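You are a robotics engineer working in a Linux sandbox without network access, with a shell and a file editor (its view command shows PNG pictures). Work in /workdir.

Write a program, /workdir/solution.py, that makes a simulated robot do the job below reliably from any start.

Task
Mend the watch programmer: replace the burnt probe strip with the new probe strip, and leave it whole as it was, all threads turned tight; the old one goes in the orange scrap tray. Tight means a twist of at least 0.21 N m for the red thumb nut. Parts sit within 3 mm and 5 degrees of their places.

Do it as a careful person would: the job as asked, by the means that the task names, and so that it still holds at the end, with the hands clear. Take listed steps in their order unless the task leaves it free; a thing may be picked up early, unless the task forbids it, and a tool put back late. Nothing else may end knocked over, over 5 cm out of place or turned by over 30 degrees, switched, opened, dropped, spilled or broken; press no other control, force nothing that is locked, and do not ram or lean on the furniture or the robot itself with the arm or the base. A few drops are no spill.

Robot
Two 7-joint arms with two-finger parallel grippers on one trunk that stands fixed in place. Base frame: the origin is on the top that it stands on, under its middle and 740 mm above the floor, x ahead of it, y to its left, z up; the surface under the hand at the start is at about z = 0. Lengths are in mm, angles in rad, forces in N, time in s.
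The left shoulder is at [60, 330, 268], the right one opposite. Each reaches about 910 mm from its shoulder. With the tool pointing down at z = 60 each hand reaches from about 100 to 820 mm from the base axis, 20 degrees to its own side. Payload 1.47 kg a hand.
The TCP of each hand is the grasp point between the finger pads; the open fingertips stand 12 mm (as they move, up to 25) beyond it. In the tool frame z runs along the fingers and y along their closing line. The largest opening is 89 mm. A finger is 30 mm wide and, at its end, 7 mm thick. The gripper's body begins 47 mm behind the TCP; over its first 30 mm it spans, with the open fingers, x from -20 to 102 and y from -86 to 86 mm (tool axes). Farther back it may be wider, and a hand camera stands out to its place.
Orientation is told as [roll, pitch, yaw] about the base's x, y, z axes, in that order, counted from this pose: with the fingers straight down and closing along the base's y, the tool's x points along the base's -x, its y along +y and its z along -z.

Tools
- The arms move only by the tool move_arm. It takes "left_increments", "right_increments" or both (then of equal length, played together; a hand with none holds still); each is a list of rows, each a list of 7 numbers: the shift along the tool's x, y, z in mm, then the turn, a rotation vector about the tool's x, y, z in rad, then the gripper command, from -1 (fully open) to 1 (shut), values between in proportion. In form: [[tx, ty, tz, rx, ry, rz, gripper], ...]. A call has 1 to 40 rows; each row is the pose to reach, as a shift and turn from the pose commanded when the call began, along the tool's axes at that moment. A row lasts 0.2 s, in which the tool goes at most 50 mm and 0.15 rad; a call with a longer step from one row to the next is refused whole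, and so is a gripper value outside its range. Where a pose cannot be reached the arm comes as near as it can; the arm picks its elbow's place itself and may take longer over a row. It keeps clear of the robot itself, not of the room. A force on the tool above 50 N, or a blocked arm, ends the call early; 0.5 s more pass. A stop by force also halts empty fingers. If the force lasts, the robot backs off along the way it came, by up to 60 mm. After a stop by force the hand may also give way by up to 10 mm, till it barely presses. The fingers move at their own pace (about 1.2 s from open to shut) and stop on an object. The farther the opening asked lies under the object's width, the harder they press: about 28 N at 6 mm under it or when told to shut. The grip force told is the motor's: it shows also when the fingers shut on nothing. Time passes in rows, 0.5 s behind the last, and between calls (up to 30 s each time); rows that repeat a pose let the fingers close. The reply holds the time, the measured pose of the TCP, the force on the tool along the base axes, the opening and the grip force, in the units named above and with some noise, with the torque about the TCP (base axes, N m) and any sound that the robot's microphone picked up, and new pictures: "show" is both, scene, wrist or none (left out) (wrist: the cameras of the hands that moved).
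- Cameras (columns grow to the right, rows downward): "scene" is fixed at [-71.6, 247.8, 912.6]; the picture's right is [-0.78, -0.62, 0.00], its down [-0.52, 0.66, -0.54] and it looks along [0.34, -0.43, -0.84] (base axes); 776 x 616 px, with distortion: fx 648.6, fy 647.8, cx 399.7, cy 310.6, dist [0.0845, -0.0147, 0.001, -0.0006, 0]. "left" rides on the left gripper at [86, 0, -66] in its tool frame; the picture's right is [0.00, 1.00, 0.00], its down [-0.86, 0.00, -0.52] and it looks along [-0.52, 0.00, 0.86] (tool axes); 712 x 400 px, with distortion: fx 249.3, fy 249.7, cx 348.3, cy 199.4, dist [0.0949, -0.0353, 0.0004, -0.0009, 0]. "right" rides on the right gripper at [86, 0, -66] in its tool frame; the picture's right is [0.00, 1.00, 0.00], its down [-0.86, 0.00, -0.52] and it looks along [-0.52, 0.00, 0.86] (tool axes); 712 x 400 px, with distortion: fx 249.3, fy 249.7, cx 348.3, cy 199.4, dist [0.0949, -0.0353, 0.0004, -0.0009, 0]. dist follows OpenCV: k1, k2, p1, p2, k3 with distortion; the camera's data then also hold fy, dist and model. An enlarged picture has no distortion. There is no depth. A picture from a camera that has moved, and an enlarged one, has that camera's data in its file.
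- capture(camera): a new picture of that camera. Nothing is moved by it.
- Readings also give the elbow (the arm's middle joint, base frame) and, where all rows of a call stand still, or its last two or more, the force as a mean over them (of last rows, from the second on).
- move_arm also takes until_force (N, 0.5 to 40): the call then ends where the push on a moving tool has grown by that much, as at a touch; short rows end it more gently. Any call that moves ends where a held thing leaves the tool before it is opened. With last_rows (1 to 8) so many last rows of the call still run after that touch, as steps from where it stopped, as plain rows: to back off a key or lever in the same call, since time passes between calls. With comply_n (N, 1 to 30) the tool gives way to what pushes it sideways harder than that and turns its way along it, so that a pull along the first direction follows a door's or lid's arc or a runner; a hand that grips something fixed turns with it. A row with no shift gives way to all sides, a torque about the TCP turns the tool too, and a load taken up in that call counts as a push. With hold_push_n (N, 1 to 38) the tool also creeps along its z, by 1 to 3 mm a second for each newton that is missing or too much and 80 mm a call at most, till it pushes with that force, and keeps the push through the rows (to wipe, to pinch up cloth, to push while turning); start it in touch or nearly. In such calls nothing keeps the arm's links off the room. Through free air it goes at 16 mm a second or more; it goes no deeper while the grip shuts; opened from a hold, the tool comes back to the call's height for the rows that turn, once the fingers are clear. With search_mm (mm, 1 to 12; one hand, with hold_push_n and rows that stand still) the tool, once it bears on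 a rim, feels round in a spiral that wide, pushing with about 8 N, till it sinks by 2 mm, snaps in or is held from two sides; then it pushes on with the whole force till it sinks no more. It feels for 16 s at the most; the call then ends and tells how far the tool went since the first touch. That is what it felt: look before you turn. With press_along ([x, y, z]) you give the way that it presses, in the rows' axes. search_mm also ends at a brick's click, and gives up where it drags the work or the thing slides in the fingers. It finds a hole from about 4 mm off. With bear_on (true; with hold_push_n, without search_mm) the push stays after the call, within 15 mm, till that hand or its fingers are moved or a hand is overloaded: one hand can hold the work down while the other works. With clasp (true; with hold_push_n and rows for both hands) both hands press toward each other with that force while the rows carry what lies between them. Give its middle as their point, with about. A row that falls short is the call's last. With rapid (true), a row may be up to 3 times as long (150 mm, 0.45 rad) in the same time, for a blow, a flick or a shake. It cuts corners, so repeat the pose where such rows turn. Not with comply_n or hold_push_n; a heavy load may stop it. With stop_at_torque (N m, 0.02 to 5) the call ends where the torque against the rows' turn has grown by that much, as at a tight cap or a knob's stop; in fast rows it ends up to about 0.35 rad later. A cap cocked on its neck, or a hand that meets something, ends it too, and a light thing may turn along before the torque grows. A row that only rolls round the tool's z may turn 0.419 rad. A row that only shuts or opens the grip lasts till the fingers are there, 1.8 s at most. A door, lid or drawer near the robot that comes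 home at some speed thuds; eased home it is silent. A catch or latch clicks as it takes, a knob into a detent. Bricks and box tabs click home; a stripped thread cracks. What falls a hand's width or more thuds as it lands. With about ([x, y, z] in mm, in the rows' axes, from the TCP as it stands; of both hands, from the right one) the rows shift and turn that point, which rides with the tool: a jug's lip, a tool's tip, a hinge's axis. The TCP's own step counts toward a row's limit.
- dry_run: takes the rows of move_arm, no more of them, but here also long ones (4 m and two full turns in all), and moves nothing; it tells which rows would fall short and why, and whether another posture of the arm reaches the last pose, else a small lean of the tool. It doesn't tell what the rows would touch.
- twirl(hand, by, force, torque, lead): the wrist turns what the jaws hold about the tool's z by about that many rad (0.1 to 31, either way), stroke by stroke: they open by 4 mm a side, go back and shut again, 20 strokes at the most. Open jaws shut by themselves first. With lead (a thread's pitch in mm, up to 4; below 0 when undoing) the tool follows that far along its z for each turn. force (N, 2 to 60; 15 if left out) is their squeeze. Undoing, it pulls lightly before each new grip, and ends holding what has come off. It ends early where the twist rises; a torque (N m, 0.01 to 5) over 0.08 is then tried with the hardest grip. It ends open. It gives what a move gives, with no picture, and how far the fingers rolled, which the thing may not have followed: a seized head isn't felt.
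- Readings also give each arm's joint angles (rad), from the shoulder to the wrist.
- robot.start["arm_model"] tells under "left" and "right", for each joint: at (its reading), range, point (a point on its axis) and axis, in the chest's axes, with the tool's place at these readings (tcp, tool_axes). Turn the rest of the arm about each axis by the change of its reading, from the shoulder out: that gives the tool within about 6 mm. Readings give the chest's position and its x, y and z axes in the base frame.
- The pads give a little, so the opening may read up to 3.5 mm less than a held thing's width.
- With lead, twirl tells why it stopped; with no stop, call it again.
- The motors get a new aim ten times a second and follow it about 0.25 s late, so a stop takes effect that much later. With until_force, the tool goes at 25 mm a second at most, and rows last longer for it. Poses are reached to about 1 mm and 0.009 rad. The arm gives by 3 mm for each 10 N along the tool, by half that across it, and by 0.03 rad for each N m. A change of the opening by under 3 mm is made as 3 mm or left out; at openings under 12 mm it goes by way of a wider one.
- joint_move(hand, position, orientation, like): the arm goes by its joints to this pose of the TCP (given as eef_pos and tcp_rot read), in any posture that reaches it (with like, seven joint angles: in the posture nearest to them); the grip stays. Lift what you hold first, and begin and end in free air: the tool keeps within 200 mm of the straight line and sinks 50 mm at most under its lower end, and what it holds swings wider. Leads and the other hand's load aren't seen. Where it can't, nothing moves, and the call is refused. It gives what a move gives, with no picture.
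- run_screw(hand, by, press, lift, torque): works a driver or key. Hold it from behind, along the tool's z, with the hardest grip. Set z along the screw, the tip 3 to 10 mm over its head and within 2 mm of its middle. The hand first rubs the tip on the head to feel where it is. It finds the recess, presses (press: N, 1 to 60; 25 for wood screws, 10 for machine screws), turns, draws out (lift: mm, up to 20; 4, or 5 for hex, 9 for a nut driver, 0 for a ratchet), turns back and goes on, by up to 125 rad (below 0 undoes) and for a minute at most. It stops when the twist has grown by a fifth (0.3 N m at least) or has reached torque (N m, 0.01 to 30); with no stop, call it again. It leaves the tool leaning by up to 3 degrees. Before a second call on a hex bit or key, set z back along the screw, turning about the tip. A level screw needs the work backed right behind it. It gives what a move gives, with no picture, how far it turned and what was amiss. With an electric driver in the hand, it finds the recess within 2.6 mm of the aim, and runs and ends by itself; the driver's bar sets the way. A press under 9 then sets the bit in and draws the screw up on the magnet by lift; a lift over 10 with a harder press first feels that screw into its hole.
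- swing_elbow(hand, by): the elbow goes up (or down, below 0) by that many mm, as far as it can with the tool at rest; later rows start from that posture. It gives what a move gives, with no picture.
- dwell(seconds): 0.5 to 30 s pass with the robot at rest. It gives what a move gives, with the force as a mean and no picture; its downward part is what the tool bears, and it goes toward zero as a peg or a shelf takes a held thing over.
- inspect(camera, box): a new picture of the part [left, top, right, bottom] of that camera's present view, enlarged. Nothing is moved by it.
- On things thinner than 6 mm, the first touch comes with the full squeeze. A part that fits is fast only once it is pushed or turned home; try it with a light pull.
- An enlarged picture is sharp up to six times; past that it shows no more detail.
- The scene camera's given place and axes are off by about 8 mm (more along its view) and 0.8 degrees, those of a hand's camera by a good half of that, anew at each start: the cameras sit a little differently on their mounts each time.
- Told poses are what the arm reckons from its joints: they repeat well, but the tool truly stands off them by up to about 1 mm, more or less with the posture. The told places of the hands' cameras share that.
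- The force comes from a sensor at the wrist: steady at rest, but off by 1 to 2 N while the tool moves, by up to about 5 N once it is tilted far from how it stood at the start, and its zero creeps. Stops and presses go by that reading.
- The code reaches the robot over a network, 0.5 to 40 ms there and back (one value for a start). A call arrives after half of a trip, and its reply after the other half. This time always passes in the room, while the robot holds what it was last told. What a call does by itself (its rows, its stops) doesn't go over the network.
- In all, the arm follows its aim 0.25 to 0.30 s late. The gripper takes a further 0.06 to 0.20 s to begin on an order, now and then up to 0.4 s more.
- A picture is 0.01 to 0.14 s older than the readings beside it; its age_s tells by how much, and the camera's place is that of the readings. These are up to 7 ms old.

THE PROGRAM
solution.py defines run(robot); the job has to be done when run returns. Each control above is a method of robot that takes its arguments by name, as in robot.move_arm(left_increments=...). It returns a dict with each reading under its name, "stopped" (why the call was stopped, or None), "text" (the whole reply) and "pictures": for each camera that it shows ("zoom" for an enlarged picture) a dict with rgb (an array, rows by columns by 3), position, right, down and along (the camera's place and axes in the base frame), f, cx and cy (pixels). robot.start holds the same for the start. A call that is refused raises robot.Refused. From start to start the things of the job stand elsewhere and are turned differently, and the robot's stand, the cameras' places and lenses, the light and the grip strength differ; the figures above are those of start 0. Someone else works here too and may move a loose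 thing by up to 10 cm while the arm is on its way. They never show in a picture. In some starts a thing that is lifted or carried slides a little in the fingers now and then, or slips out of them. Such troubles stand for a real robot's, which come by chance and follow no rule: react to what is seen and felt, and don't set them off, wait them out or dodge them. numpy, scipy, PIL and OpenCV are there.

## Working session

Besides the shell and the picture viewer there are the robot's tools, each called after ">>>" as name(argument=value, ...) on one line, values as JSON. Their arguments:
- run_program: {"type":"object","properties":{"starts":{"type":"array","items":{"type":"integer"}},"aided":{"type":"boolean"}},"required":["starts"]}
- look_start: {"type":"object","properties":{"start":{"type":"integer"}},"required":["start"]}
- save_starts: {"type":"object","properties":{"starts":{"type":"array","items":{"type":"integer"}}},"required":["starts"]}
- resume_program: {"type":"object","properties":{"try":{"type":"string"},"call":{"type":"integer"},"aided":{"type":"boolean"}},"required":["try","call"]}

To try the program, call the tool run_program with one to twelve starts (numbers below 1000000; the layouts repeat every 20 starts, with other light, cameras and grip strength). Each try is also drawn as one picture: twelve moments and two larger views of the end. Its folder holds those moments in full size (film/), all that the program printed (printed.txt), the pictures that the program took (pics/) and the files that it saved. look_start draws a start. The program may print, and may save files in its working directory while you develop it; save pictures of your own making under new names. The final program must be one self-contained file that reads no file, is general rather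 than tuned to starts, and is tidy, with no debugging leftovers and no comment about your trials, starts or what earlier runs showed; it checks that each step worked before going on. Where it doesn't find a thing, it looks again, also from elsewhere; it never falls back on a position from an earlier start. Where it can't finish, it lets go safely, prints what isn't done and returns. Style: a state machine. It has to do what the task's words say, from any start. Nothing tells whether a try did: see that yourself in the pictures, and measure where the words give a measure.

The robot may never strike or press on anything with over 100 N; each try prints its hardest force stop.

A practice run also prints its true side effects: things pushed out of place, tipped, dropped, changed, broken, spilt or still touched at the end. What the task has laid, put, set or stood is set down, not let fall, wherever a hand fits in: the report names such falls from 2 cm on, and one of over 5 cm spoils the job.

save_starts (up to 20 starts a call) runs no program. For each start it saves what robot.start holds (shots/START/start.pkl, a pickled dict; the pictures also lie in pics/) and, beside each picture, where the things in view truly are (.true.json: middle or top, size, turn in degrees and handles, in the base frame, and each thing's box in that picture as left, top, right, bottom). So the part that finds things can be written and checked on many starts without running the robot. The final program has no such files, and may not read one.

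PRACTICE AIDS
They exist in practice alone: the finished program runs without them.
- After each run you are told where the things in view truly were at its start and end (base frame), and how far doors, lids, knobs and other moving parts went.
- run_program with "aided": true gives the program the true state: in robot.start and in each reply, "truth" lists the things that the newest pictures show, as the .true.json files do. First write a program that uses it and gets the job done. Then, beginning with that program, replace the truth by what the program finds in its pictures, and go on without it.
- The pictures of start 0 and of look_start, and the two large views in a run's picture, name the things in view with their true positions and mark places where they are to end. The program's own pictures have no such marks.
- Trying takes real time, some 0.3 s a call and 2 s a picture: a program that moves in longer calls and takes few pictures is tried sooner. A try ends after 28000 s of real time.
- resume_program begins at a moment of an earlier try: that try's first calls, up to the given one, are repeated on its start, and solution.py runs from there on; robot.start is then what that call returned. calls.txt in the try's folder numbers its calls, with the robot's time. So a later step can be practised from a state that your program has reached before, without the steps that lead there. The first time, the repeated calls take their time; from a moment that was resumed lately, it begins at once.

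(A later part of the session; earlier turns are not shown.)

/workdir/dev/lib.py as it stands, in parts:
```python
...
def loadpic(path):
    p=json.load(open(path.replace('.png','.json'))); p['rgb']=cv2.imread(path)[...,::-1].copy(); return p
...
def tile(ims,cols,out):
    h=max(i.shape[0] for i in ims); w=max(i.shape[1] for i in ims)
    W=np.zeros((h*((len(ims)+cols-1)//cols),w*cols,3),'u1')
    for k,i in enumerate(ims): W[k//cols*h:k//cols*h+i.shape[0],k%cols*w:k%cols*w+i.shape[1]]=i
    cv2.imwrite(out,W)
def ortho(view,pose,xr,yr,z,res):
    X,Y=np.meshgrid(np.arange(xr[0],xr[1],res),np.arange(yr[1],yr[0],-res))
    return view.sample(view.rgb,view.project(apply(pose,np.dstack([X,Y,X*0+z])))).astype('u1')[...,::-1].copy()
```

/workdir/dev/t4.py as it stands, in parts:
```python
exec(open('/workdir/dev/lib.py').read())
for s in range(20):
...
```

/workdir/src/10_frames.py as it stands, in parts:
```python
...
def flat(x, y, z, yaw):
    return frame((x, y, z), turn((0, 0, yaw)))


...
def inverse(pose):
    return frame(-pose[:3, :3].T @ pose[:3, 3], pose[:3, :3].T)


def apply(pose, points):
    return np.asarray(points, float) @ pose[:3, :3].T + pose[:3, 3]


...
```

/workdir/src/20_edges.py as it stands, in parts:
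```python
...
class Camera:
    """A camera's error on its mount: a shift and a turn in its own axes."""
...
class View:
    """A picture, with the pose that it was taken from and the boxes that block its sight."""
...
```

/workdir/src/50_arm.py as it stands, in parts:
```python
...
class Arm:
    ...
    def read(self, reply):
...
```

>>> run_program(starts=[0,1,2,3,4,5,6,7,8,9,10,11], aided=true)

```text
start 0: the program ran to its end; ended at 48 s after 33 calls; force stops 0; side effects: none; picture: runs/012_start0/film.png
truly, at the start (base frame, mm): new probe strip middle [305.0, 151.0, 10.0], turned -171.0 degrees; nest plate middle [230.0, -105.0, 53.0], turned -90.0 degrees; clamp bar middle [230.0, -105.0, 75.0], turned -90.0 degrees; blue watch module middle [230.0, -30.0, 60.0], turned -90.0 degrees; blue watch module middle [230.0, -80.0, 60.0], turned -90.0 degrees; blue watch module middle [230.0, -130.0, 60.0], turned -90.0 degrees; blue watch module middle [230.0, -180.0, 60.0], turned -90.0 degrees; red thumb nut middle [230.0, 10.0, 93.0], turned -90.0 degrees; red thumb nut middle [230.0, -220.0, 93.0], turned -90.0 degrees; orange scrap tray top [280.0, -425.0, 4.0], turned -90.0 degrees; leaflet middle [497.0, -151.0, 133.0], turned -93.0 degrees; orange scrap tray middle [280.0, -425.0, 17.0], turned -90.0 degrees
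truly, at the end (base frame, mm): new probe strip middle [305.0, 151.0, 10.0], turned -171.0 degrees; nest plate middle [230.0, -105.0, 53.0], turned -90.0 degrees; clamp bar middle [230.0, -105.0, 75.0], turned -90.0 degrees; blue watch module middle [230.0, -30.0, 60.0], turned -90.0 degrees; blue watch module middle [230.0, -80.0, 60.0], turned -90.0 degrees; blue watch module middle [230.0, -130.0, 60.0], turned -90.0 degrees; blue watch module middle [230.0, -180.0, 60.0], turned -90.0 degrees; red thumb nut middle [230.0, 10.0, 93.0], turned -90.0 degrees; red thumb nut middle [230.0, -220.0, 93.0], turned -90.0 degrees; orange scrap tray top [280.0, -425.0, 4.0], turned -90.0 degrees

start 1: the program ran to its end; ended at 49 s after 33 calls; force stops 0; side effects: none; picture: runs/012_start1/film.png
truly, at the start (base frame, mm): new probe strip middle [269.0, 228.0, 10.0], turned -36.0 degrees; nest plate middle [280.0, -55.0, 53.0], turned -90.0 degrees; clamp bar middle [280.0, -55.0, 75.0], turned -90.0 degrees; blue watch module middle [280.0, 20.0, 60.0], turned -90.0 degrees; blue watch module middle [280.0, -30.0, 60.0], turned -90.0 degrees; blue watch module middle [280.0, -80.0, 60.0], turned -90.0 degrees; blue watch module middle [280.0, -130.0, 60.0], turned -90.0 degrees; red thumb nut middle [280.0, 60.0, 93.0], turned -90.0 degrees; red thumb nut middle [280.0, -170.0, 93.0], turned -90.0 degrees; orange scrap tray top [330.0, -375.0, 4.0], turned -90.0 degrees; leaflet middle [545.0, 24.0, 133.0], turned -88.0 degrees; orange scrap tray middle [330.0, -375.0, 17.0], turned -90.0 degrees
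truly, at the end (base frame, mm): new probe strip middle [269.0, 228.0, 10.0], turned -36.0 degrees; nest plate middle [280.0, -55.0, 53.0], turned -90.0 degrees; clamp bar middle [280.0, -55.0, 75.0], turned -90.0 degrees; blue watch module middle [280.0, 20.0, 60.0], turned -90.0 degrees; blue watch module middle [280.0, -30.0, 60.0], turned -90.0 degrees; blue watch module middle [280.0, -80.0, 60.0], turned -90.0 degrees; blue watch module middle [280.0, -130.0, 60.0], turned -90.0 degrees; red thumb nut middle [280.0, 60.0, 93.0], turned -90.0 degrees; red thumb nut middle [280.0, -170.0, 93.0], turned -90.0 degrees; orange scrap tray top [330.0, -375.0, 4.0], turned -90.0 degrees

start 2: the program ran to its end; ended at 47 s after 33 calls; force stops 0; side effects: none; picture: runs/012_start2/film.png
truly, at the start (base frame, mm): new probe strip middle [201.0, 242.0, 10.0], turned 169.0 degrees; nest plate middle [380.0, 95.0, 53.0], turned -90.0 degrees; clamp bar middle [380.0, 95.0, 75.0], turned -90.0 degrees; blue watch module middle [380.0, 170.0, 60.0], turned -90.0 degrees; blue watch module middle [380.0, 120.0, 60.0], turned -90.0 degrees; blue watch module middle [380.0, 70.0, 60.0], turned -90.0 degrees; blue watch module middle [380.0, 20.0, 60.0], turned -90.0 degrees; red thumb nut middle [380.0, 210.0, 93.0], turned -90.0 degrees; red thumb nut middle [380.0, -20.0, 93.0], turned -90.0 degrees; orange scrap tray top [430.0, -225.0, 4.0], turned -90.0 degrees; leaflet middle [609.0, 223.0, 133.0], turned -90.0 degrees; orange scrap tray middle [430.0, -225.0, 17.0], turned -90.0 degrees
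truly, at the end (base frame, mm): new probe strip middle [201.0, 242.0, 10.0], turned 169.0 degrees; nest plate middle [380.0, 95.0, 53.0], turned -90.0 degrees; clamp bar middle [380.0, 95.0, 75.0], turned -90.0 degrees; blue watch module middle [380.0, 170.0, 60.0], turned -90.0 degrees; blue watch module middle [380.0, 120.0, 60.0], turned -90.0 degrees; blue watch module middle [380.0, 70.0, 60.0], turned -90.0 degrees; blue watch module middle [380.0, 20.0, 60.0], turned -90.0 degrees; red thumb nut middle [380.0, 210.0, 93.0], turned -90.0 degrees; red thumb nut middle [380.0, -20.0, 93.0], turned -90.0 degrees; orange scrap tray top [430.0, -225.0, 4.0], turned -90.0 degrees

start 3: the program ran to its end; ended at 48 s after 33 calls; force stops 0; side effects: none; picture: runs/012_start3/film.png
truly, at the start (base frame, mm): new probe strip middle [171.0, 140.0, 10.0], turned 3.0 degrees; nest plate middle [230.0, -205.0, 53.0], turned -90.0 degrees; clamp bar middle [230.0, -205.0, 75.0], turned -90.0 degrees; blue watch module middle [230.0, -130.0, 60.0], turned -90.0 degrees; blue watch module middle [230.0, -180.0, 60.0], turned -90.0 degrees; blue watch module middle [230.0, -230.0, 60.0], turned -90.0 degrees; blue watch module middle [230.0, -280.0, 60.0], turned -90.0 degrees; red thumb nut middle [230.0, -90.0, 93.0], turned -90.0 degrees; red thumb nut middle [230.0, -320.0, 93.0], turned -90.0 degrees; orange scrap tray top [280.0, -525.0, 4.0], turned -90.0 degrees; leaflet middle [475.0, -125.0, 133.0], turned -94.0 degrees; orange scrap tray middle [280.0, -525.0, 17.0], turned -90.0 degrees
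truly, at the end (base frame, mm): new probe strip middle [171.0, 140.0, 10.0], turned 3.0 degrees; nest plate middle [230.0, -205.0, 53.0], turned -90.0 degrees; clamp bar middle [230.0, -205.0, 75.0], turned -90.0 degrees; blue watch module middle [230.0, -130.0, 60.0], turned -90.0 degrees; blue watch module middle [230.0, -180.0, 60.0], turned -90.0 degrees; blue watch module middle [230.0, -230.0, 60.0], turned -90.0 degrees; blue watch module middle [230.0, -280.0, 60.0], turned -90.0 degrees; red thumb nut middle [230.0, -90.0, 93.0], turned -90.0 degrees; red thumb nut middle [230.0, -320.0, 93.0], turned -90.0 degrees; orange scrap tray top [280.0, -525.0, 4.0], turned -90.0 degrees

start 4: the program ran to its end; ended at 48 s after 33 calls; force stops 0; side effects: none; picture: runs/012_start4/film.png
truly, at the start (base frame, mm): new probe strip middle [255.0, 382.0, 10.0], turned -178.0 degrees; nest plate middle [230.0, -55.0, 53.0], turned -90.0 degrees; clamp bar middle [230.0, -55.0, 75.0], turned -90.0 degrees; blue watch module middle [230.0, 20.0, 60.0], turned -90.0 degrees; blue watch module middle [230.0, -30.0, 60.0], turned -90.0 degrees; blue watch module middle [230.0, -80.0, 60.0], turned -90.0 degrees; blue watch module middle [230.0, -130.0, 60.0], turned -90.0 degrees; red thumb nut middle [230.0, 60.0, 93.0], turned -90.0 degrees; red thumb nut middle [230.0, -170.0, 93.0], turned -90.0 degrees; orange scrap tray top [280.0, -375.0, 4.0], turned -90.0 degrees; leaflet middle [446.0, 7.0, 133.0], turned -96.0 degrees; orange scrap tray middle [280.0, -375.0, 17.0], turned -90.0 degrees
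truly, at the end (base frame, mm): new probe strip middle [255.0, 382.0, 10.0], turned -178.0 degrees; nest plate middle [230.0, -55.0, 53.0], turned -90.0 degrees; clamp bar middle [230.0, -55.0, 75.0], turned -90.0 degrees; blue watch module middle [230.0, 20.0, 60.0], turned -90.0 degrees; blue watch module middle [230.0, -30.0, 60.0], turned -90.0 degrees; blue watch module middle [230.0, -80.0, 60.0], turned -90.0 degrees; blue watch module middle [230.0, -130.0, 60.0], turned -90.0 degrees; red thumb nut middle [230.0, 60.0, 93.0], turned -90.0 degrees; red thumb nut middle [230.0, -170.0, 93.0], turned -90.0 degrees; orange scrap tray top [280.0, -375.0, 4.0], turned -90.0 degrees

start 5: the program ran to its end; ended at 48 s after 33 calls; force stops 0; side effects: none; picture: runs/012_start5/film.png
truly, at the start (base frame, mm): new probe strip middle [269.0, 280.0, 10.0], turned 133.0 degrees; nest plate middle [280.0, -5.0, 53.0], turned -90.0 degrees; clamp bar middle [280.0, -5.0, 75.0], turned -90.0 degrees; blue watch module middle [280.0, 70.0, 60.0], turned -90.0 degrees; blue watch module middle [280.0, 20.0, 60.0], turned -90.0 degrees; blue watch module middle [280.0, -30.0, 60.0], turned -90.0 degrees; blue watch module middle [280.0, -80.0, 60.0], turned -90.0 degrees; red thumb nut middle [280.0, 110.0, 93.0], turned -90.0 degrees; red thumb nut middle [280.0, -120.0, 93.0], turned -90.0 degrees; orange scrap tray top [330.0, -325.0, 4.0], turned -90.0 degrees; leaflet middle [528.0, -48.0, 133.0], turned -92.0 degrees; orange scrap tray middle [330.0, -325.0, 17.0], turned -90.0 degrees
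truly, at the end (base frame, mm): new probe strip middle [269.0, 280.0, 10.0], turned 133.0 degrees; nest plate middle [280.0, -5.0, 53.0], turned -90.0 degrees; clamp bar middle [280.0, -5.0, 75.0], turned -90.0 degrees; blue watch module middle [280.0, 70.0, 60.0], turned -90.0 degrees; blue watch module middle [280.0, 20.0, 60.0], turned -90.0 degrees; blue watch module middle [280.0, -30.0, 60.0], turned -90.0 degrees; blue watch module middle [280.0, -80.0, 60.0], turned -90.0 degrees; red thumb nut middle [280.0, 110.0, 93.0], turned -90.0 degrees; red thumb nut middle [280.0, -120.0, 93.0], turned -90.0 degrees; orange scrap tray top [330.0, -325.0, 4.0], turned -90.0 degrees

start 6: the program ran to its end; ended at 48 s after 33 calls; force stops 0; side effects: none; picture: runs/012_start6/film.png
truly, at the start (base frame, mm): new probe strip middle [276.0, 245.0, 10.0], turned -86.0 degrees; nest plate middle [230.0, -55.0, 53.0], turned -90.0 degrees; clamp bar middle [230.0, -55.0, 75.0], turned -90.0 degrees; blue watch module middle [230.0, 20.0, 60.0], turned -90.0 degrees; blue watch module middle [230.0, -30.0, 60.0], turned -90.0 degrees; blue watch module middle [230.0, -80.0, 60.0], turned -90.0 degrees; blue watch module middle [230.0, -130.0, 60.0], turned -90.0 degrees; red thumb nut middle [230.0, 60.0, 93.0], turned -90.0 degrees; red thumb nut middle [230.0, -170.0, 93.0], turned -90.0 degrees; orange scrap tray top [280.0, -375.0, 4.0], turned -90.0 degrees; leaflet middle [509.0, 65.0, 133.0], turned -92.0 degrees; orange scrap tray middle [280.0, -375.0, 17.0], turned -90.0 degrees
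truly, at the end (base frame, mm): new probe strip middle [276.0, 245.0, 10.0], turned -86.0 degrees; nest plate middle [230.0, -55.0, 53.0], turned -90.0 degrees; clamp bar middle [230.0, -55.0, 75.0], turned -90.0 degrees; blue watch module middle [230.0, 20.0, 60.0], turned -90.0 degrees; blue watch module middle [230.0, -30.0, 60.0], turned -90.0 degrees; blue watch module middle [230.0, -80.0, 60.0], turned -90.0 degrees; blue watch module middle [230.0, -130.0, 60.0], turned -90.0 degrees; red thumb nut middle [230.0, 60.0, 93.0], turned -90.0 degrees; red thumb nut middle [230.0, -170.0, 93.0], turned -90.0 degrees; orange scrap tray top [280.0, -375.0, 4.0], turned -90.0 degrees

start 7: the program ran to its end; ended at 47 s after 33 calls; force stops 0; side effects: none; picture: runs/012_start7/film.png
truly, at the start (base frame, mm): new probe strip middle [285.0, 62.0, 10.0], turned 160.0 degrees; nest plate middle [280.0, -155.0, 53.0], turned -90.0 degrees; clamp bar middle [280.0, -155.0, 75.0], turned -90.0 degrees; blue watch module middle [280.0, -80.0, 60.0], turned -90.0 degrees; blue watch module middle [280.0, -130.0, 60.0], turned -90.0 degrees; blue watch module middle [280.0, -180.0, 60.0], turned -90.0 degrees; blue watch module middle [280.0, -230.0, 60.0], turned -90.0 degrees; red thumb nut middle [280.0, -40.0, 93.0], turned -90.0 degrees; red thumb nut middle [280.0, -270.0, 93.0], turned -90.0 degrees; orange scrap tray top [330.0, -475.0, 4.0], turned -90.0 degrees; orange scrap tray middle [330.0, -475.0, 17.0], turned -90.0 degrees; leaflet middle [528.0, -226.0, 133.0], turned -96.0 degrees
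truly, at the end (base frame, mm): new probe strip middle [285.0, 62.0, 10.0], turned 160.0 degrees; nest plate middle [280.0, -155.0, 53.0], turned -90.0 degrees; clamp bar middle [280.0, -155.0, 75.0], turned -90.0 degrees; blue watch module middle [280.0, -80.0, 60.0], turned -90.0 degrees; blue watch module middle [280.0, -130.0, 60.0], turned -90.0 degrees; blue watch module middle [280.0, -180.0, 60.0], turned -90.0 degrees; blue watch module middle [280.0, -230.0, 60.0], turned -90.0 degrees; red thumb nut middle [280.0, -40.0, 93.0], turned -90.0 degrees; red thumb nut middle [280.0, -270.0, 93.0], turned -90.0 degrees; orange scrap tray top [330.0, -475.0, 4.0], turned -90.0 degrees

start 8: the program ran to its end; ended at 48 s after 33 calls; force stops 0; side effects: none; picture: runs/012_start8/film.png
truly, at the start (base frame, mm): new probe strip middle [286.0, 312.0, 10.0], turned -95.0 degrees; nest plate middle [280.0, -5.0, 53.0], turned -90.0 degrees; clamp bar middle [280.0, -5.0, 75.0], turned -90.0 degrees; blue watch module middle [280.0, 70.0, 60.0], turned -90.0 degrees; blue watch module middle [280.0, 20.0, 60.0], turned -90.0 degrees; blue watch module middle [280.0, -30.0, 60.0], turned -90.0 degrees; blue watch module middle [280.0, -80.0, 60.0], turned -90.0 degrees; red thumb nut middle [280.0, 110.0, 93.0], turned -90.0 degrees; red thumb nut middle [280.0, -120.0, 93.0], turned -90.0 degrees; orange scrap tray top [330.0, -325.0, 4.0], turned -90.0 degrees; leaflet middle [508.0, 64.0, 133.0], turned -101.0 degrees; orange scrap tray middle [330.0, -325.0, 17.0], turned -90.0 degrees
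truly, at the end (base frame, mm): new probe strip middle [286.0, 312.0, 10.0], turned -95.0 degrees; nest plate middle [280.0, -5.0, 53.0], turned -90.0 degrees; clamp bar middle [280.0, -5.0, 75.0], turned -90.0 degrees; blue watch module middle [280.0, 70.0, 60.0], turned -90.0 degrees; blue watch module middle [280.0, 20.0, 60.0], turned -90.0 degrees; blue watch module middle [280.0, -30.0, 60.0], turned -90.0 degrees; blue watch module middle [280.0, -80.0, 60.0], turned -90.0 degrees; red thumb nut middle [280.0, 110.0, 93.0], turned -90.0 degrees; red thumb nut middle [280.0, -120.0, 93.0], turned -90.0 degrees; orange scrap tray top [330.0, -325.0, 4.0], turned -90.0 degrees

start 9: the program ran to its end; ended at 48 s after 33 calls; force stops 0; side effects: none; picture: runs/012_start9/film.png
truly, at the start (base frame, mm): new probe strip middle [320.0, 225.0, 10.0], turned 55.0 degrees; nest plate middle [280.0, -105.0, 53.0], turned -90.0 degrees; clamp bar middle [280.0, -105.0, 75.0], turned -90.0 degrees; blue watch module middle [280.0, -30.0, 60.0], turned -90.0 degrees; blue watch module middle [280.0, -80.0, 60.0], turned -90.0 degrees; blue watch module middle [280.0, -130.0, 60.0], turned -90.0 degrees; blue watch module middle [280.0, -180.0, 60.0], turned -90.0 degrees; red thumb nut middle [280.0, 10.0, 93.0], turned -90.0 degrees; red thumb nut middle [280.0, -220.0, 93.0], turned -90.0 degrees; orange scrap tray top [330.0, -425.0, 4.0], turned -90.0 degrees; leaflet middle [560.0, -92.0, 133.0], turned -89.0 degrees; orange scrap tray middle [330.0, -425.0, 17.0], turned -90.0 degrees
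truly, at the end (base frame, mm): new probe strip middle [320.0, 225.0, 10.0], turned 55.0 degrees; nest plate middle [280.0, -105.0, 53.0], turned -90.0 degrees; clamp bar middle [280.0, -105.0, 75.0], turned -90.0 degrees; blue watch module middle [280.0, -30.0, 60.0], turned -90.0 degrees; blue watch module middle [280.0, -80.0, 60.0], turned -90.0 degrees; blue watch module middle [280.0, -130.0, 60.0], turned -90.0 degrees; blue watch module middle [280.0, -180.0, 60.0], turned -90.0 degrees; red thumb nut middle [280.0, 10.0, 93.0], turned -90.0 degrees; red thumb nut middle [280.0, -220.0, 93.0], turned -90.0 degrees; orange scrap tray top [330.0, -425.0, 4.0], turned -90.0 degrees

start 10: the program ran to its end; ended at 47 s after 33 calls; force stops 0; side effects: none; picture: runs/012_start10/film.png
truly, at the start (base frame, mm): new probe strip middle [229.0, 327.0, 10.0], turned 146.0 degrees; nest plate middle [230.0, -55.0, 53.0], turned -90.0 degrees; clamp bar middle [230.0, -55.0, 75.0], turned -90.0 degrees; blue watch module middle [230.0, 20.0, 60.0], turned -90.0 degrees; blue watch module middle [230.0, -30.0, 60.0], turned -90.0 degrees; blue watch module middle [230.0, -80.0, 60.0], turned -90.0 degrees; blue watch module middle [230.0, -130.0, 60.0], turned -90.0 degrees; red thumb nut middle [230.0, 60.0, 93.0], turned -90.0 degrees; red thumb nut middle [230.0, -170.0, 93.0], turned -90.0 degrees; orange scrap tray top [280.0, -375.0, 4.0], turned -90.0 degrees; orange scrap tray middle [280.0, -375.0, 17.0], turned -90.0 degrees; leaflet middle [497.0, -102.0, 133.0], turned -94.0 degrees
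truly, at the end (base frame, mm): new probe strip middle [229.0, 327.0, 10.0], turned 146.0 degrees; nest plate middle [230.0, -55.0, 53.0], turned -90.0 degrees; clamp bar middle [230.0, -55.0, 75.0], turned -90.0 degrees; blue watch module middle [230.0, 20.0, 60.0], turned -90.0 degrees; blue watch module middle [230.0, -30.0, 60.0], turned -90.0 degrees; blue watch module middle [230.0, -80.0, 60.0], turned -90.0 degrees; blue watch module middle [230.0, -130.0, 60.0], turned -90.0 degrees; red thumb nut middle [230.0, 60.0, 93.0], turned -90.0 degrees; red thumb nut middle [230.0, -170.0, 93.0], turned -90.0 degrees; orange scrap tray top [280.0, -375.0, 4.0], turned -90.0 degrees

start 11: the program ran to its end; ended at 49 s after 33 calls; force stops 0; side effects: none; picture: runs/012_start11/film.png
truly, at the start (base frame, mm): new probe strip middle [191.0, 206.0, 10.0], turned 161.0 degrees; nest plate middle [308.0, -53.0, 53.0], turned -45.0 degrees; clamp bar middle [308.0, -53.0, 75.0], turned -45.0 degrees; blue watch module middle [255.0, 0.0, 60.0], turned -45.0 degrees; blue watch module middle [290.0, -35.0, 60.0], turned -45.0 degrees; blue watch module middle [325.0, -71.0, 60.0], turned -45.0 degrees; blue watch module middle [361.0, -106.0, 60.0], turned -45.0 degrees; red thumb nut middle [226.0, 28.0, 93.0], turned -45.0 degrees; red thumb nut middle [389.0, -134.0, 93.0], turned -45.0 degrees; orange scrap tray top [569.0, -244.0, 4.0], turned -45.0 degrees; leaflet middle [465.0, 181.0, 133.0], turned -45.0 degrees; orange scrap tray middle [569.0, -244.0, 17.0], turned -45.0 degrees
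truly, at the end (base frame, mm): new probe strip middle [191.0, 206.0, 10.0], turned 161.0 degrees; nest plate middle [308.0, -53.0, 53.0], turned -45.0 degrees; clamp bar middle [308.0, -53.0, 75.0], turned -45.0 degrees; blue watch module middle [255.0, 0.0, 60.0], turned -45.0 degrees; blue watch module middle [290.0, -35.0, 60.0], turned -45.0 degrees; blue watch module middle [325.0, -71.0, 60.0], turned -45.0 degrees; blue watch module middle [361.0, -106.0, 60.0], turned -45.0 degrees; red thumb nut middle [226.0, 28.0, 93.0], turned -45.0 degrees; red thumb nut middle [389.0, -134.0, 93.0], turned -45.0 degrees; orange scrap tray top [569.0, -244.0, 4.0], turned -45.0 degrees
```

>>> run_program(starts=[12,13,14,15,16,17,18,19], aided=true)

```text
start 12: the program ran to its end; ended at 47 s after 33 calls; force stops 0; side effects: none; picture: runs/013_start12/film.png
truly, at the start (base frame, mm): new probe strip middle [345.0, 96.0, 10.0], turned 152.0 degrees; nest plate middle [330.0, -155.0, 53.0], turned -90.0 degrees; clamp bar middle [330.0, -155.0, 75.0], turned -90.0 degrees; blue watch module middle [330.0, -80.0, 60.0], turned -90.0 degrees; blue watch module middle [330.0, -130.0, 60.0], turned -90.0 degrees; blue watch module middle [330.0, -180.0, 60.0], turned -90.0 degrees; blue watch module middle [330.0, -230.0, 60.0], turned -90.0 degrees; red thumb nut middle [330.0, -40.0, 93.0], turned -90.0 degrees; red thumb nut middle [330.0, -270.0, 93.0], turned -90.0 degrees; orange scrap tray top [380.0, -475.0, 4.0], turned -90.0 degrees; leaflet middle [587.0, -157.0, 133.0], turned -90.0 degrees; orange scrap tray middle [380.0, -475.0, 17.0], turned -90.0 degrees
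truly, at the end (base frame, mm): new probe strip middle [345.0, 96.0, 10.0], turned 152.0 degrees; nest plate middle [330.0, -155.0, 53.0], turned -90.0 degrees; clamp bar middle [330.0, -155.0, 75.0], turned -90.0 degrees; blue watch module middle [330.0, -80.0, 60.0], turned -90.0 degrees; blue watch module middle [330.0, -130.0, 60.0], turned -90.0 degrees; blue watch module middle [330.0, -180.0, 60.0], turned -90.0 degrees; blue watch module middle [330.0, -230.0, 60.0], turned -90.0 degrees; red thumb nut middle [330.0, -40.0, 93.0], turned -90.0 degrees; red thumb nut middle [330.0, -270.0, 93.0], turned -90.0 degrees; orange scrap tray top [380.0, -475.0, 4.0], turned -90.0 degrees

start 13: the program ran to its end; ended at 46 s after 33 calls; force stops 0; side effects: none; picture: runs/013_start13/film.png
truly, at the start (base frame, mm): new probe strip middle [222.0, 23.0, 10.0], turned 123.0 degrees; nest plate middle [230.0, -205.0, 53.0], turned -90.0 degrees; clamp bar middle [230.0, -205.0, 75.0], turned -90.0 degrees; blue watch module middle [230.0, -130.0, 60.0], turned -90.0 degrees; blue watch module middle [230.0, -180.0, 60.0], turned -90.0 degrees; blue watch module middle [230.0, -230.0, 60.0], turned -90.0 degrees; blue watch module middle [230.0, -280.0, 60.0], turned -90.0 degrees; red thumb nut middle [230.0, -90.0, 93.0], turned -90.0 degrees; red thumb nut middle [230.0, -320.0, 93.0], turned -90.0 degrees; orange scrap tray top [280.0, -525.0, 4.0], turned -90.0 degrees; orange scrap tray middle [280.0, -525.0, 17.0], turned -90.0 degrees; leaflet middle [497.0, -229.0, 133.0], turned -94.0 degrees
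truly, at the end (base frame, mm): new probe strip middle [222.0, 23.0, 10.0], turned 123.0 degrees; nest plate middle [230.0, -205.0, 53.0], turned -90.0 degrees; clamp bar middle [230.0, -205.0, 75.0], turned -90.0 degrees; blue watch module middle [230.0, -130.0, 60.0], turned -90.0 degrees; blue watch module middle [230.0, -180.0, 60.0], turned -90.0 degrees; blue watch module middle [230.0, -230.0, 60.0], turned -90.0 degrees; blue watch module middle [230.0, -280.0, 60.0], turned -90.0 degrees; red thumb nut middle [230.0, -90.0, 93.0], turned -90.0 degrees; red thumb nut middle [230.0, -320.0, 93.0], turned -90.0 degrees; orange scrap tray top [280.0, -525.0, 4.0], turned -90.0 degrees

start 14: the program ran to its end; ended at 48 s after 33 calls; force stops 0; side effects: none; picture: runs/013_start14/film.png
truly, at the start (base frame, mm): new probe strip middle [114.0, 71.0, 10.0], turned 106.0 degrees; nest plate middle [230.0, -205.0, 53.0], turned -90.0 degrees; clamp bar middle [230.0, -205.0, 75.0], turned -90.0 degrees; blue watch module middle [230.0, -130.0, 60.0], turned -90.0 degrees; blue watch module middle [230.0, -180.0, 60.0], turned -90.0 degrees; blue watch module middle [230.0, -230.0, 60.0], turned -90.0 degrees; blue watch module middle [230.0, -280.0, 60.0], turned -90.0 degrees; red thumb nut middle [230.0, -90.0, 93.0], turned -90.0 degrees; red thumb nut middle [230.0, -320.0, 93.0], turned -90.0 degrees; orange scrap tray top [280.0, -525.0, 4.0], turned -90.0 degrees; orange scrap tray middle [280.0, -525.0, 17.0], turned -90.0 degrees; leaflet middle [464.0, -145.0, 133.0], turned -85.0 degrees
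truly, at the end (base frame, mm): new probe strip middle [114.0, 71.0, 10.0], turned 106.0 degrees; nest plate middle [230.0, -205.0, 53.0], turned -90.0 degrees; clamp bar middle [230.0, -205.0, 75.0], turned -90.0 degrees; blue watch module middle [230.0, -130.0, 60.0], turned -90.0 degrees; blue watch module middle [230.0, -180.0, 60.0], turned -90.0 degrees; blue watch module middle [230.0, -230.0, 60.0], turned -90.0 degrees; blue watch module middle [230.0, -280.0, 60.0], turned -90.0 degrees; red thumb nut middle [230.0, -90.0, 93.0], turned -90.0 degrees; red thumb nut middle [230.0, -320.0, 93.0], turned -90.0 degrees; orange scrap tray top [280.0, -525.0, 4.0], turned -90.0 degrees

start 15: the program ran to its end; ended at 47 s after 33 calls; force stops 0; side effects: none; picture: runs/013_start15/film.png
truly, at the start (base frame, mm): new probe strip middle [212.0, 197.0, 10.0], turned -109.0 degrees; nest plate middle [280.0, -105.0, 53.0], turned -90.0 degrees; clamp bar middle [280.0, -105.0, 75.0], turned -90.0 degrees; blue watch module middle [280.0, -30.0, 60.0], turned -90.0 degrees; blue watch module middle [280.0, -80.0, 60.0], turned -90.0 degrees; blue watch module middle [280.0, -130.0, 60.0], turned -90.0 degrees; blue watch module middle [280.0, -180.0, 60.0], turned -90.0 degrees; red thumb nut middle [280.0, 10.0, 93.0], turned -90.0 degrees; red thumb nut middle [280.0, -220.0, 93.0], turned -90.0 degrees; orange scrap tray top [330.0, -425.0, 4.0], turned -90.0 degrees; orange scrap tray middle [330.0, -425.0, 17.0], turned -90.0 degrees; leaflet middle [483.0, -51.0, 133.0], turned -81.0 degrees
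truly, at the end (base frame, mm): new probe strip middle [212.0, 197.0, 10.0], turned -109.0 degrees; nest plate middle [280.0, -105.0, 53.0], turned -90.0 degrees; clamp bar middle [280.0, -105.0, 75.0], turned -90.0 degrees; blue watch module middle [280.0, -30.0, 60.0], turned -90.0 degrees; blue watch module middle [280.0, -80.0, 60.0], turned -90.0 degrees; blue watch module middle [280.0, -130.0, 60.0], turned -90.0 degrees; blue watch module middle [280.0, -180.0, 60.0], turned -90.0 degrees; red thumb nut middle [280.0, 10.0, 93.0], turned -90.0 degrees; red thumb nut middle [280.0, -220.0, 93.0], turned -90.0 degrees; orange scrap tray top [330.0, -425.0, 4.0], turned -90.0 degrees

start 16: the program ran to its end; ended at 48 s after 33 calls; force stops 0; side effects: none; picture: runs/013_start16/film.png
truly, at the start (base frame, mm): new probe strip middle [323.0, 112.0, 10.0], turned 110.0 degrees; nest plate middle [280.0, -155.0, 53.0], turned -90.0 degrees; clamp bar middle [280.0, -155.0, 75.0], turned -90.0 degrees; blue watch module middle [280.0, -80.0, 60.0], turned -90.0 degrees; blue watch module middle [280.0, -130.0, 60.0], turned -90.0 degrees; blue watch module middle [280.0, -180.0, 60.0], turned -90.0 degrees; blue watch module middle [280.0, -230.0, 60.0], turned -90.0 degrees; red thumb nut middle [280.0, -40.0, 93.0], turned -90.0 degrees; red thumb nut middle [280.0, -270.0, 93.0], turned -90.0 degrees; orange scrap tray top [330.0, -475.0, 4.0], turned -90.0 degrees; leaflet middle [533.0, -96.0, 133.0], turned -86.0 degrees; orange scrap tray middle [330.0, -475.0, 17.0], turned -90.0 degrees
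truly, at the end (base frame, mm): new probe strip middle [323.0, 112.0, 10.0], turned 110.0 degrees; nest plate middle [280.0, -155.0, 53.0], turned -90.0 degrees; clamp bar middle [280.0, -155.0, 75.0], turned -90.0 degrees; blue watch module middle [280.0, -80.0, 60.0], turned -90.0 degrees; blue watch module middle [280.0, -130.0, 60.0], turned -90.0 degrees; blue watch module middle [280.0, -180.0, 60.0], turned -90.0 degrees; blue watch module middle [280.0, -230.0, 60.0], turned -90.0 degrees; red thumb nut middle [280.0, -40.0, 93.0], turned -90.0 degrees; red thumb nut middle [280.0, -270.0, 93.0], turned -90.0 degrees; orange scrap tray top [330.0, -475.0, 4.0], turned -90.0 degrees

start 17: the program ran to its end; ended at 49 s after 33 calls; force stops 0; side effects: none; picture: runs/013_start17/film.png
truly, at the start (base frame, mm): new probe strip middle [189.0, 244.0, 10.0], turned -101.0 degrees; nest plate middle [330.0, 45.0, 53.0], turned -90.0 degrees; clamp bar middle [330.0, 45.0, 75.0], turned -90.0 degrees; blue watch module middle [330.0, 120.0, 60.0], turned -90.0 degrees; blue watch module middle [330.0, 70.0, 60.0], turned -90.0 degrees; blue watch module middle [330.0, 20.0, 60.0], turned -90.0 degrees; blue watch module middle [330.0, -30.0, 60.0], turned -90.0 degrees; red thumb nut middle [330.0, 160.0, 93.0], turned -90.0 degrees; red thumb nut middle [330.0, -70.0, 93.0], turned -90.0 degrees; orange scrap tray top [380.0, -275.0, 4.0], turned -90.0 degrees; leaflet middle [583.0, 64.0, 133.0], turned -99.0 degrees; orange scrap tray middle [380.0, -275.0, 17.0], turned -90.0 degrees
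truly, at the end (base frame, mm): new probe strip middle [189.0, 244.0, 10.0], turned -101.0 degrees; nest plate middle [330.0, 45.0, 53.0], turned -90.0 degrees; clamp bar middle [330.0, 45.0, 75.0], turned -90.0 degrees; blue watch module middle [330.0, 120.0, 60.0], turned -90.0 degrees; blue watch module middle [330.0, 70.0, 60.0], turned -90.0 degrees; blue watch module middle [330.0, 20.0, 60.0], turned -90.0 degrees; blue watch module middle [330.0, -30.0, 60.0], turned -90.0 degrees; red thumb nut middle [330.0, 160.0, 93.0], turned -90.0 degrees; red thumb nut middle [330.0, -70.0, 93.0], turned -90.0 degrees; orange scrap tray top [380.0, -275.0, 4.0], turned -90.0 degrees

start 18: the program ran to its end; ended at 47 s after 33 calls; force stops 0; side effects: none; picture: runs/013_start18/film.png
truly, at the start (base frame, mm): new probe strip middle [219.0, 302.0, 10.0], turned -135.0 degrees; nest plate middle [330.0, 45.0, 53.0], turned -90.0 degrees; clamp bar middle [330.0, 45.0, 75.0], turned -90.0 degrees; blue watch module middle [330.0, 120.0, 60.0], turned -90.0 degrees; blue watch module middle [330.0, 70.0, 60.0], turned -90.0 degrees; blue watch module middle [330.0, 20.0, 60.0], turned -90.0 degrees; blue watch module middle [330.0, -30.0, 60.0], turned -90.0 degrees; red thumb nut middle [330.0, 160.0, 93.0], turned -90.0 degrees; red thumb nut middle [330.0, -70.0, 93.0], turned -90.0 degrees; orange scrap tray top [380.0, -275.0, 4.0], turned -90.0 degrees; leaflet middle [493.0, 93.0, 133.0], turned -92.0 degrees; orange scrap tray middle [380.0, -275.0, 17.0], turned -90.0 degrees
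truly, at the end (base frame, mm): new probe strip middle [219.0, 302.0, 10.0], turned -135.0 degrees; nest plate middle [330.0, 45.0, 53.0], turned -90.0 degrees; clamp bar middle [330.0, 45.0, 75.0], turned -90.0 degrees; blue watch module middle [330.0, 120.0, 60.0], turned -90.0 degrees; blue watch module middle [330.0, 70.0, 60.0], turned -90.0 degrees; blue watch module middle [330.0, 20.0, 60.0], turned -90.0 degrees; blue watch module middle [330.0, -30.0, 60.0], turned -90.0 degrees; red thumb nut middle [330.0, 160.0, 93.0], turned -90.0 degrees; red thumb nut middle [330.0, -70.0, 93.0], turned -90.0 degrees; orange scrap tray top [380.0, -275.0, 4.0], turned -90.0 degrees

start 19: the program ran to its end; ended at 50 s after 33 calls; force stops 0; side effects: none; picture: runs/013_start19/film.png
truly, at the start (base frame, mm): new probe strip middle [218.0, 273.0, 10.0], turned -58.0 degrees; nest plate middle [343.0, -18.0, 53.0], turned -45.0 degrees; clamp bar middle [343.0, -18.0, 75.0], turned -45.0 degrees; blue watch module middle [290.0, 35.0, 60.0], turned -45.0 degrees; blue watch module middle [325.0, 0.0, 60.0], turned -45.0 degrees; blue watch module middle [361.0, -35.0, 60.0], turned -45.0 degrees; blue watch module middle [396.0, -71.0, 60.0], turned -45.0 degrees; red thumb nut middle [262.0, 64.0, 93.0], turned -45.0 degrees; red thumb nut middle [424.0, -99.0, 93.0], turned -45.0 degrees; orange scrap tray top [605.0, -209.0, 4.0], turned -45.0 degrees; leaflet middle [542.0, 101.0, 133.0], turned -44.0 degrees; orange scrap tray middle [605.0, -209.0, 17.0], turned -45.0 degrees
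truly, at the end (base frame, mm): new probe strip middle [218.0, 273.0, 10.0], turned -58.0 degrees; nest plate middle [343.0, -18.0, 53.0], turned -45.0 degrees; clamp bar middle [343.0, -18.0, 75.0], turned -45.0 degrees; blue watch module middle [290.0, 35.0, 60.0], turned -45.0 degrees; blue watch module middle [325.0, 0.0, 60.0], turned -45.0 degrees; blue watch module middle [361.0, -35.0, 60.0], turned -45.0 degrees; blue watch module middle [396.0, -71.0, 60.0], turned -45.0 degrees; red thumb nut middle [262.0, 64.0, 93.0], turned -45.0 degrees; red thumb nut middle [424.0, -99.0, 93.0], turned -45.0 degrees; orange scrap tray top [605.0, -209.0, 4.0], turned -45.0 degrees
```

```bash
cd /workdir; cat >> dev/lib.py <<'EOF'
def survey_data(s):
    import os
    d=[p for p in (f'/workdir/runs/012_start{s}',f'/workdir/runs/013_start{s}') if os.path.exists(p)][0]
    log=pickle.load(open(d+'/log.pkl','rb'))
    fs=[f for f in sorted(glob.glob(d+'/pics/*.png')) if '/000_' not in f]
    cams={c:Camera() for c in ('left','right','scene')}
    hand=[f for f in fs if 'scene' not in f]
    out={'park':[],'left':[],'right':[]}
    for f,(tag,side,pose,w) in zip(hand,log['views']):
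        inner,tip=w/2,14
        v=View(loadpic(f),cams[side],[(pose,(-15,inner-1,-60),(15,inner+16,tip)),(pose,(-15,-inner-16,-60),(15,1-inner,tip))]); v.tool=pose
        out['park' if tag=='park' else side].append(v)
    out['park'].append(View(loadpic([f for f in fs if 'scene' in f][0]),cams['scene']))
    T={}
    for t in log['truth']:
        if 'centre' in t: T[t['name']]=flat(*t['centre'][:2],0,np.radians(t['yaw']))
    return out,log['D'],T,cams
EOF
cat > dev/t5.py <<'EOF'
exec(open('/workdir/dev/lib.py').read())
ims=[]
for s in (2,3,6,11,13,14,18,19):
    V,D,T,c=survey_data(s)
    for v in V['park']:
        im=ortho(v,D,(-800,700),(-500,480),0,4.6)
        for n,(a,b) in (('leaflet',(210,96.5)),):
            P=apply(inverse(D)@T[n],[(-a,-b,0),(a,-b,0),(a,b,0),(-a,b,0)])
            cv2.polylines(im,[np.rint(np.column_stack([(P[:,0]+800)/4.6,(480-P[:,1])/4.6])).astype(int)],True,(0,255,255))
        cv2.putText(im,str(s),(4,14),0,.5,(0,255,255)); ims.append(im)
tile(ims,6,'m0.png')
EOF
python3 dev/t5.py
```

```text
(no output)
```

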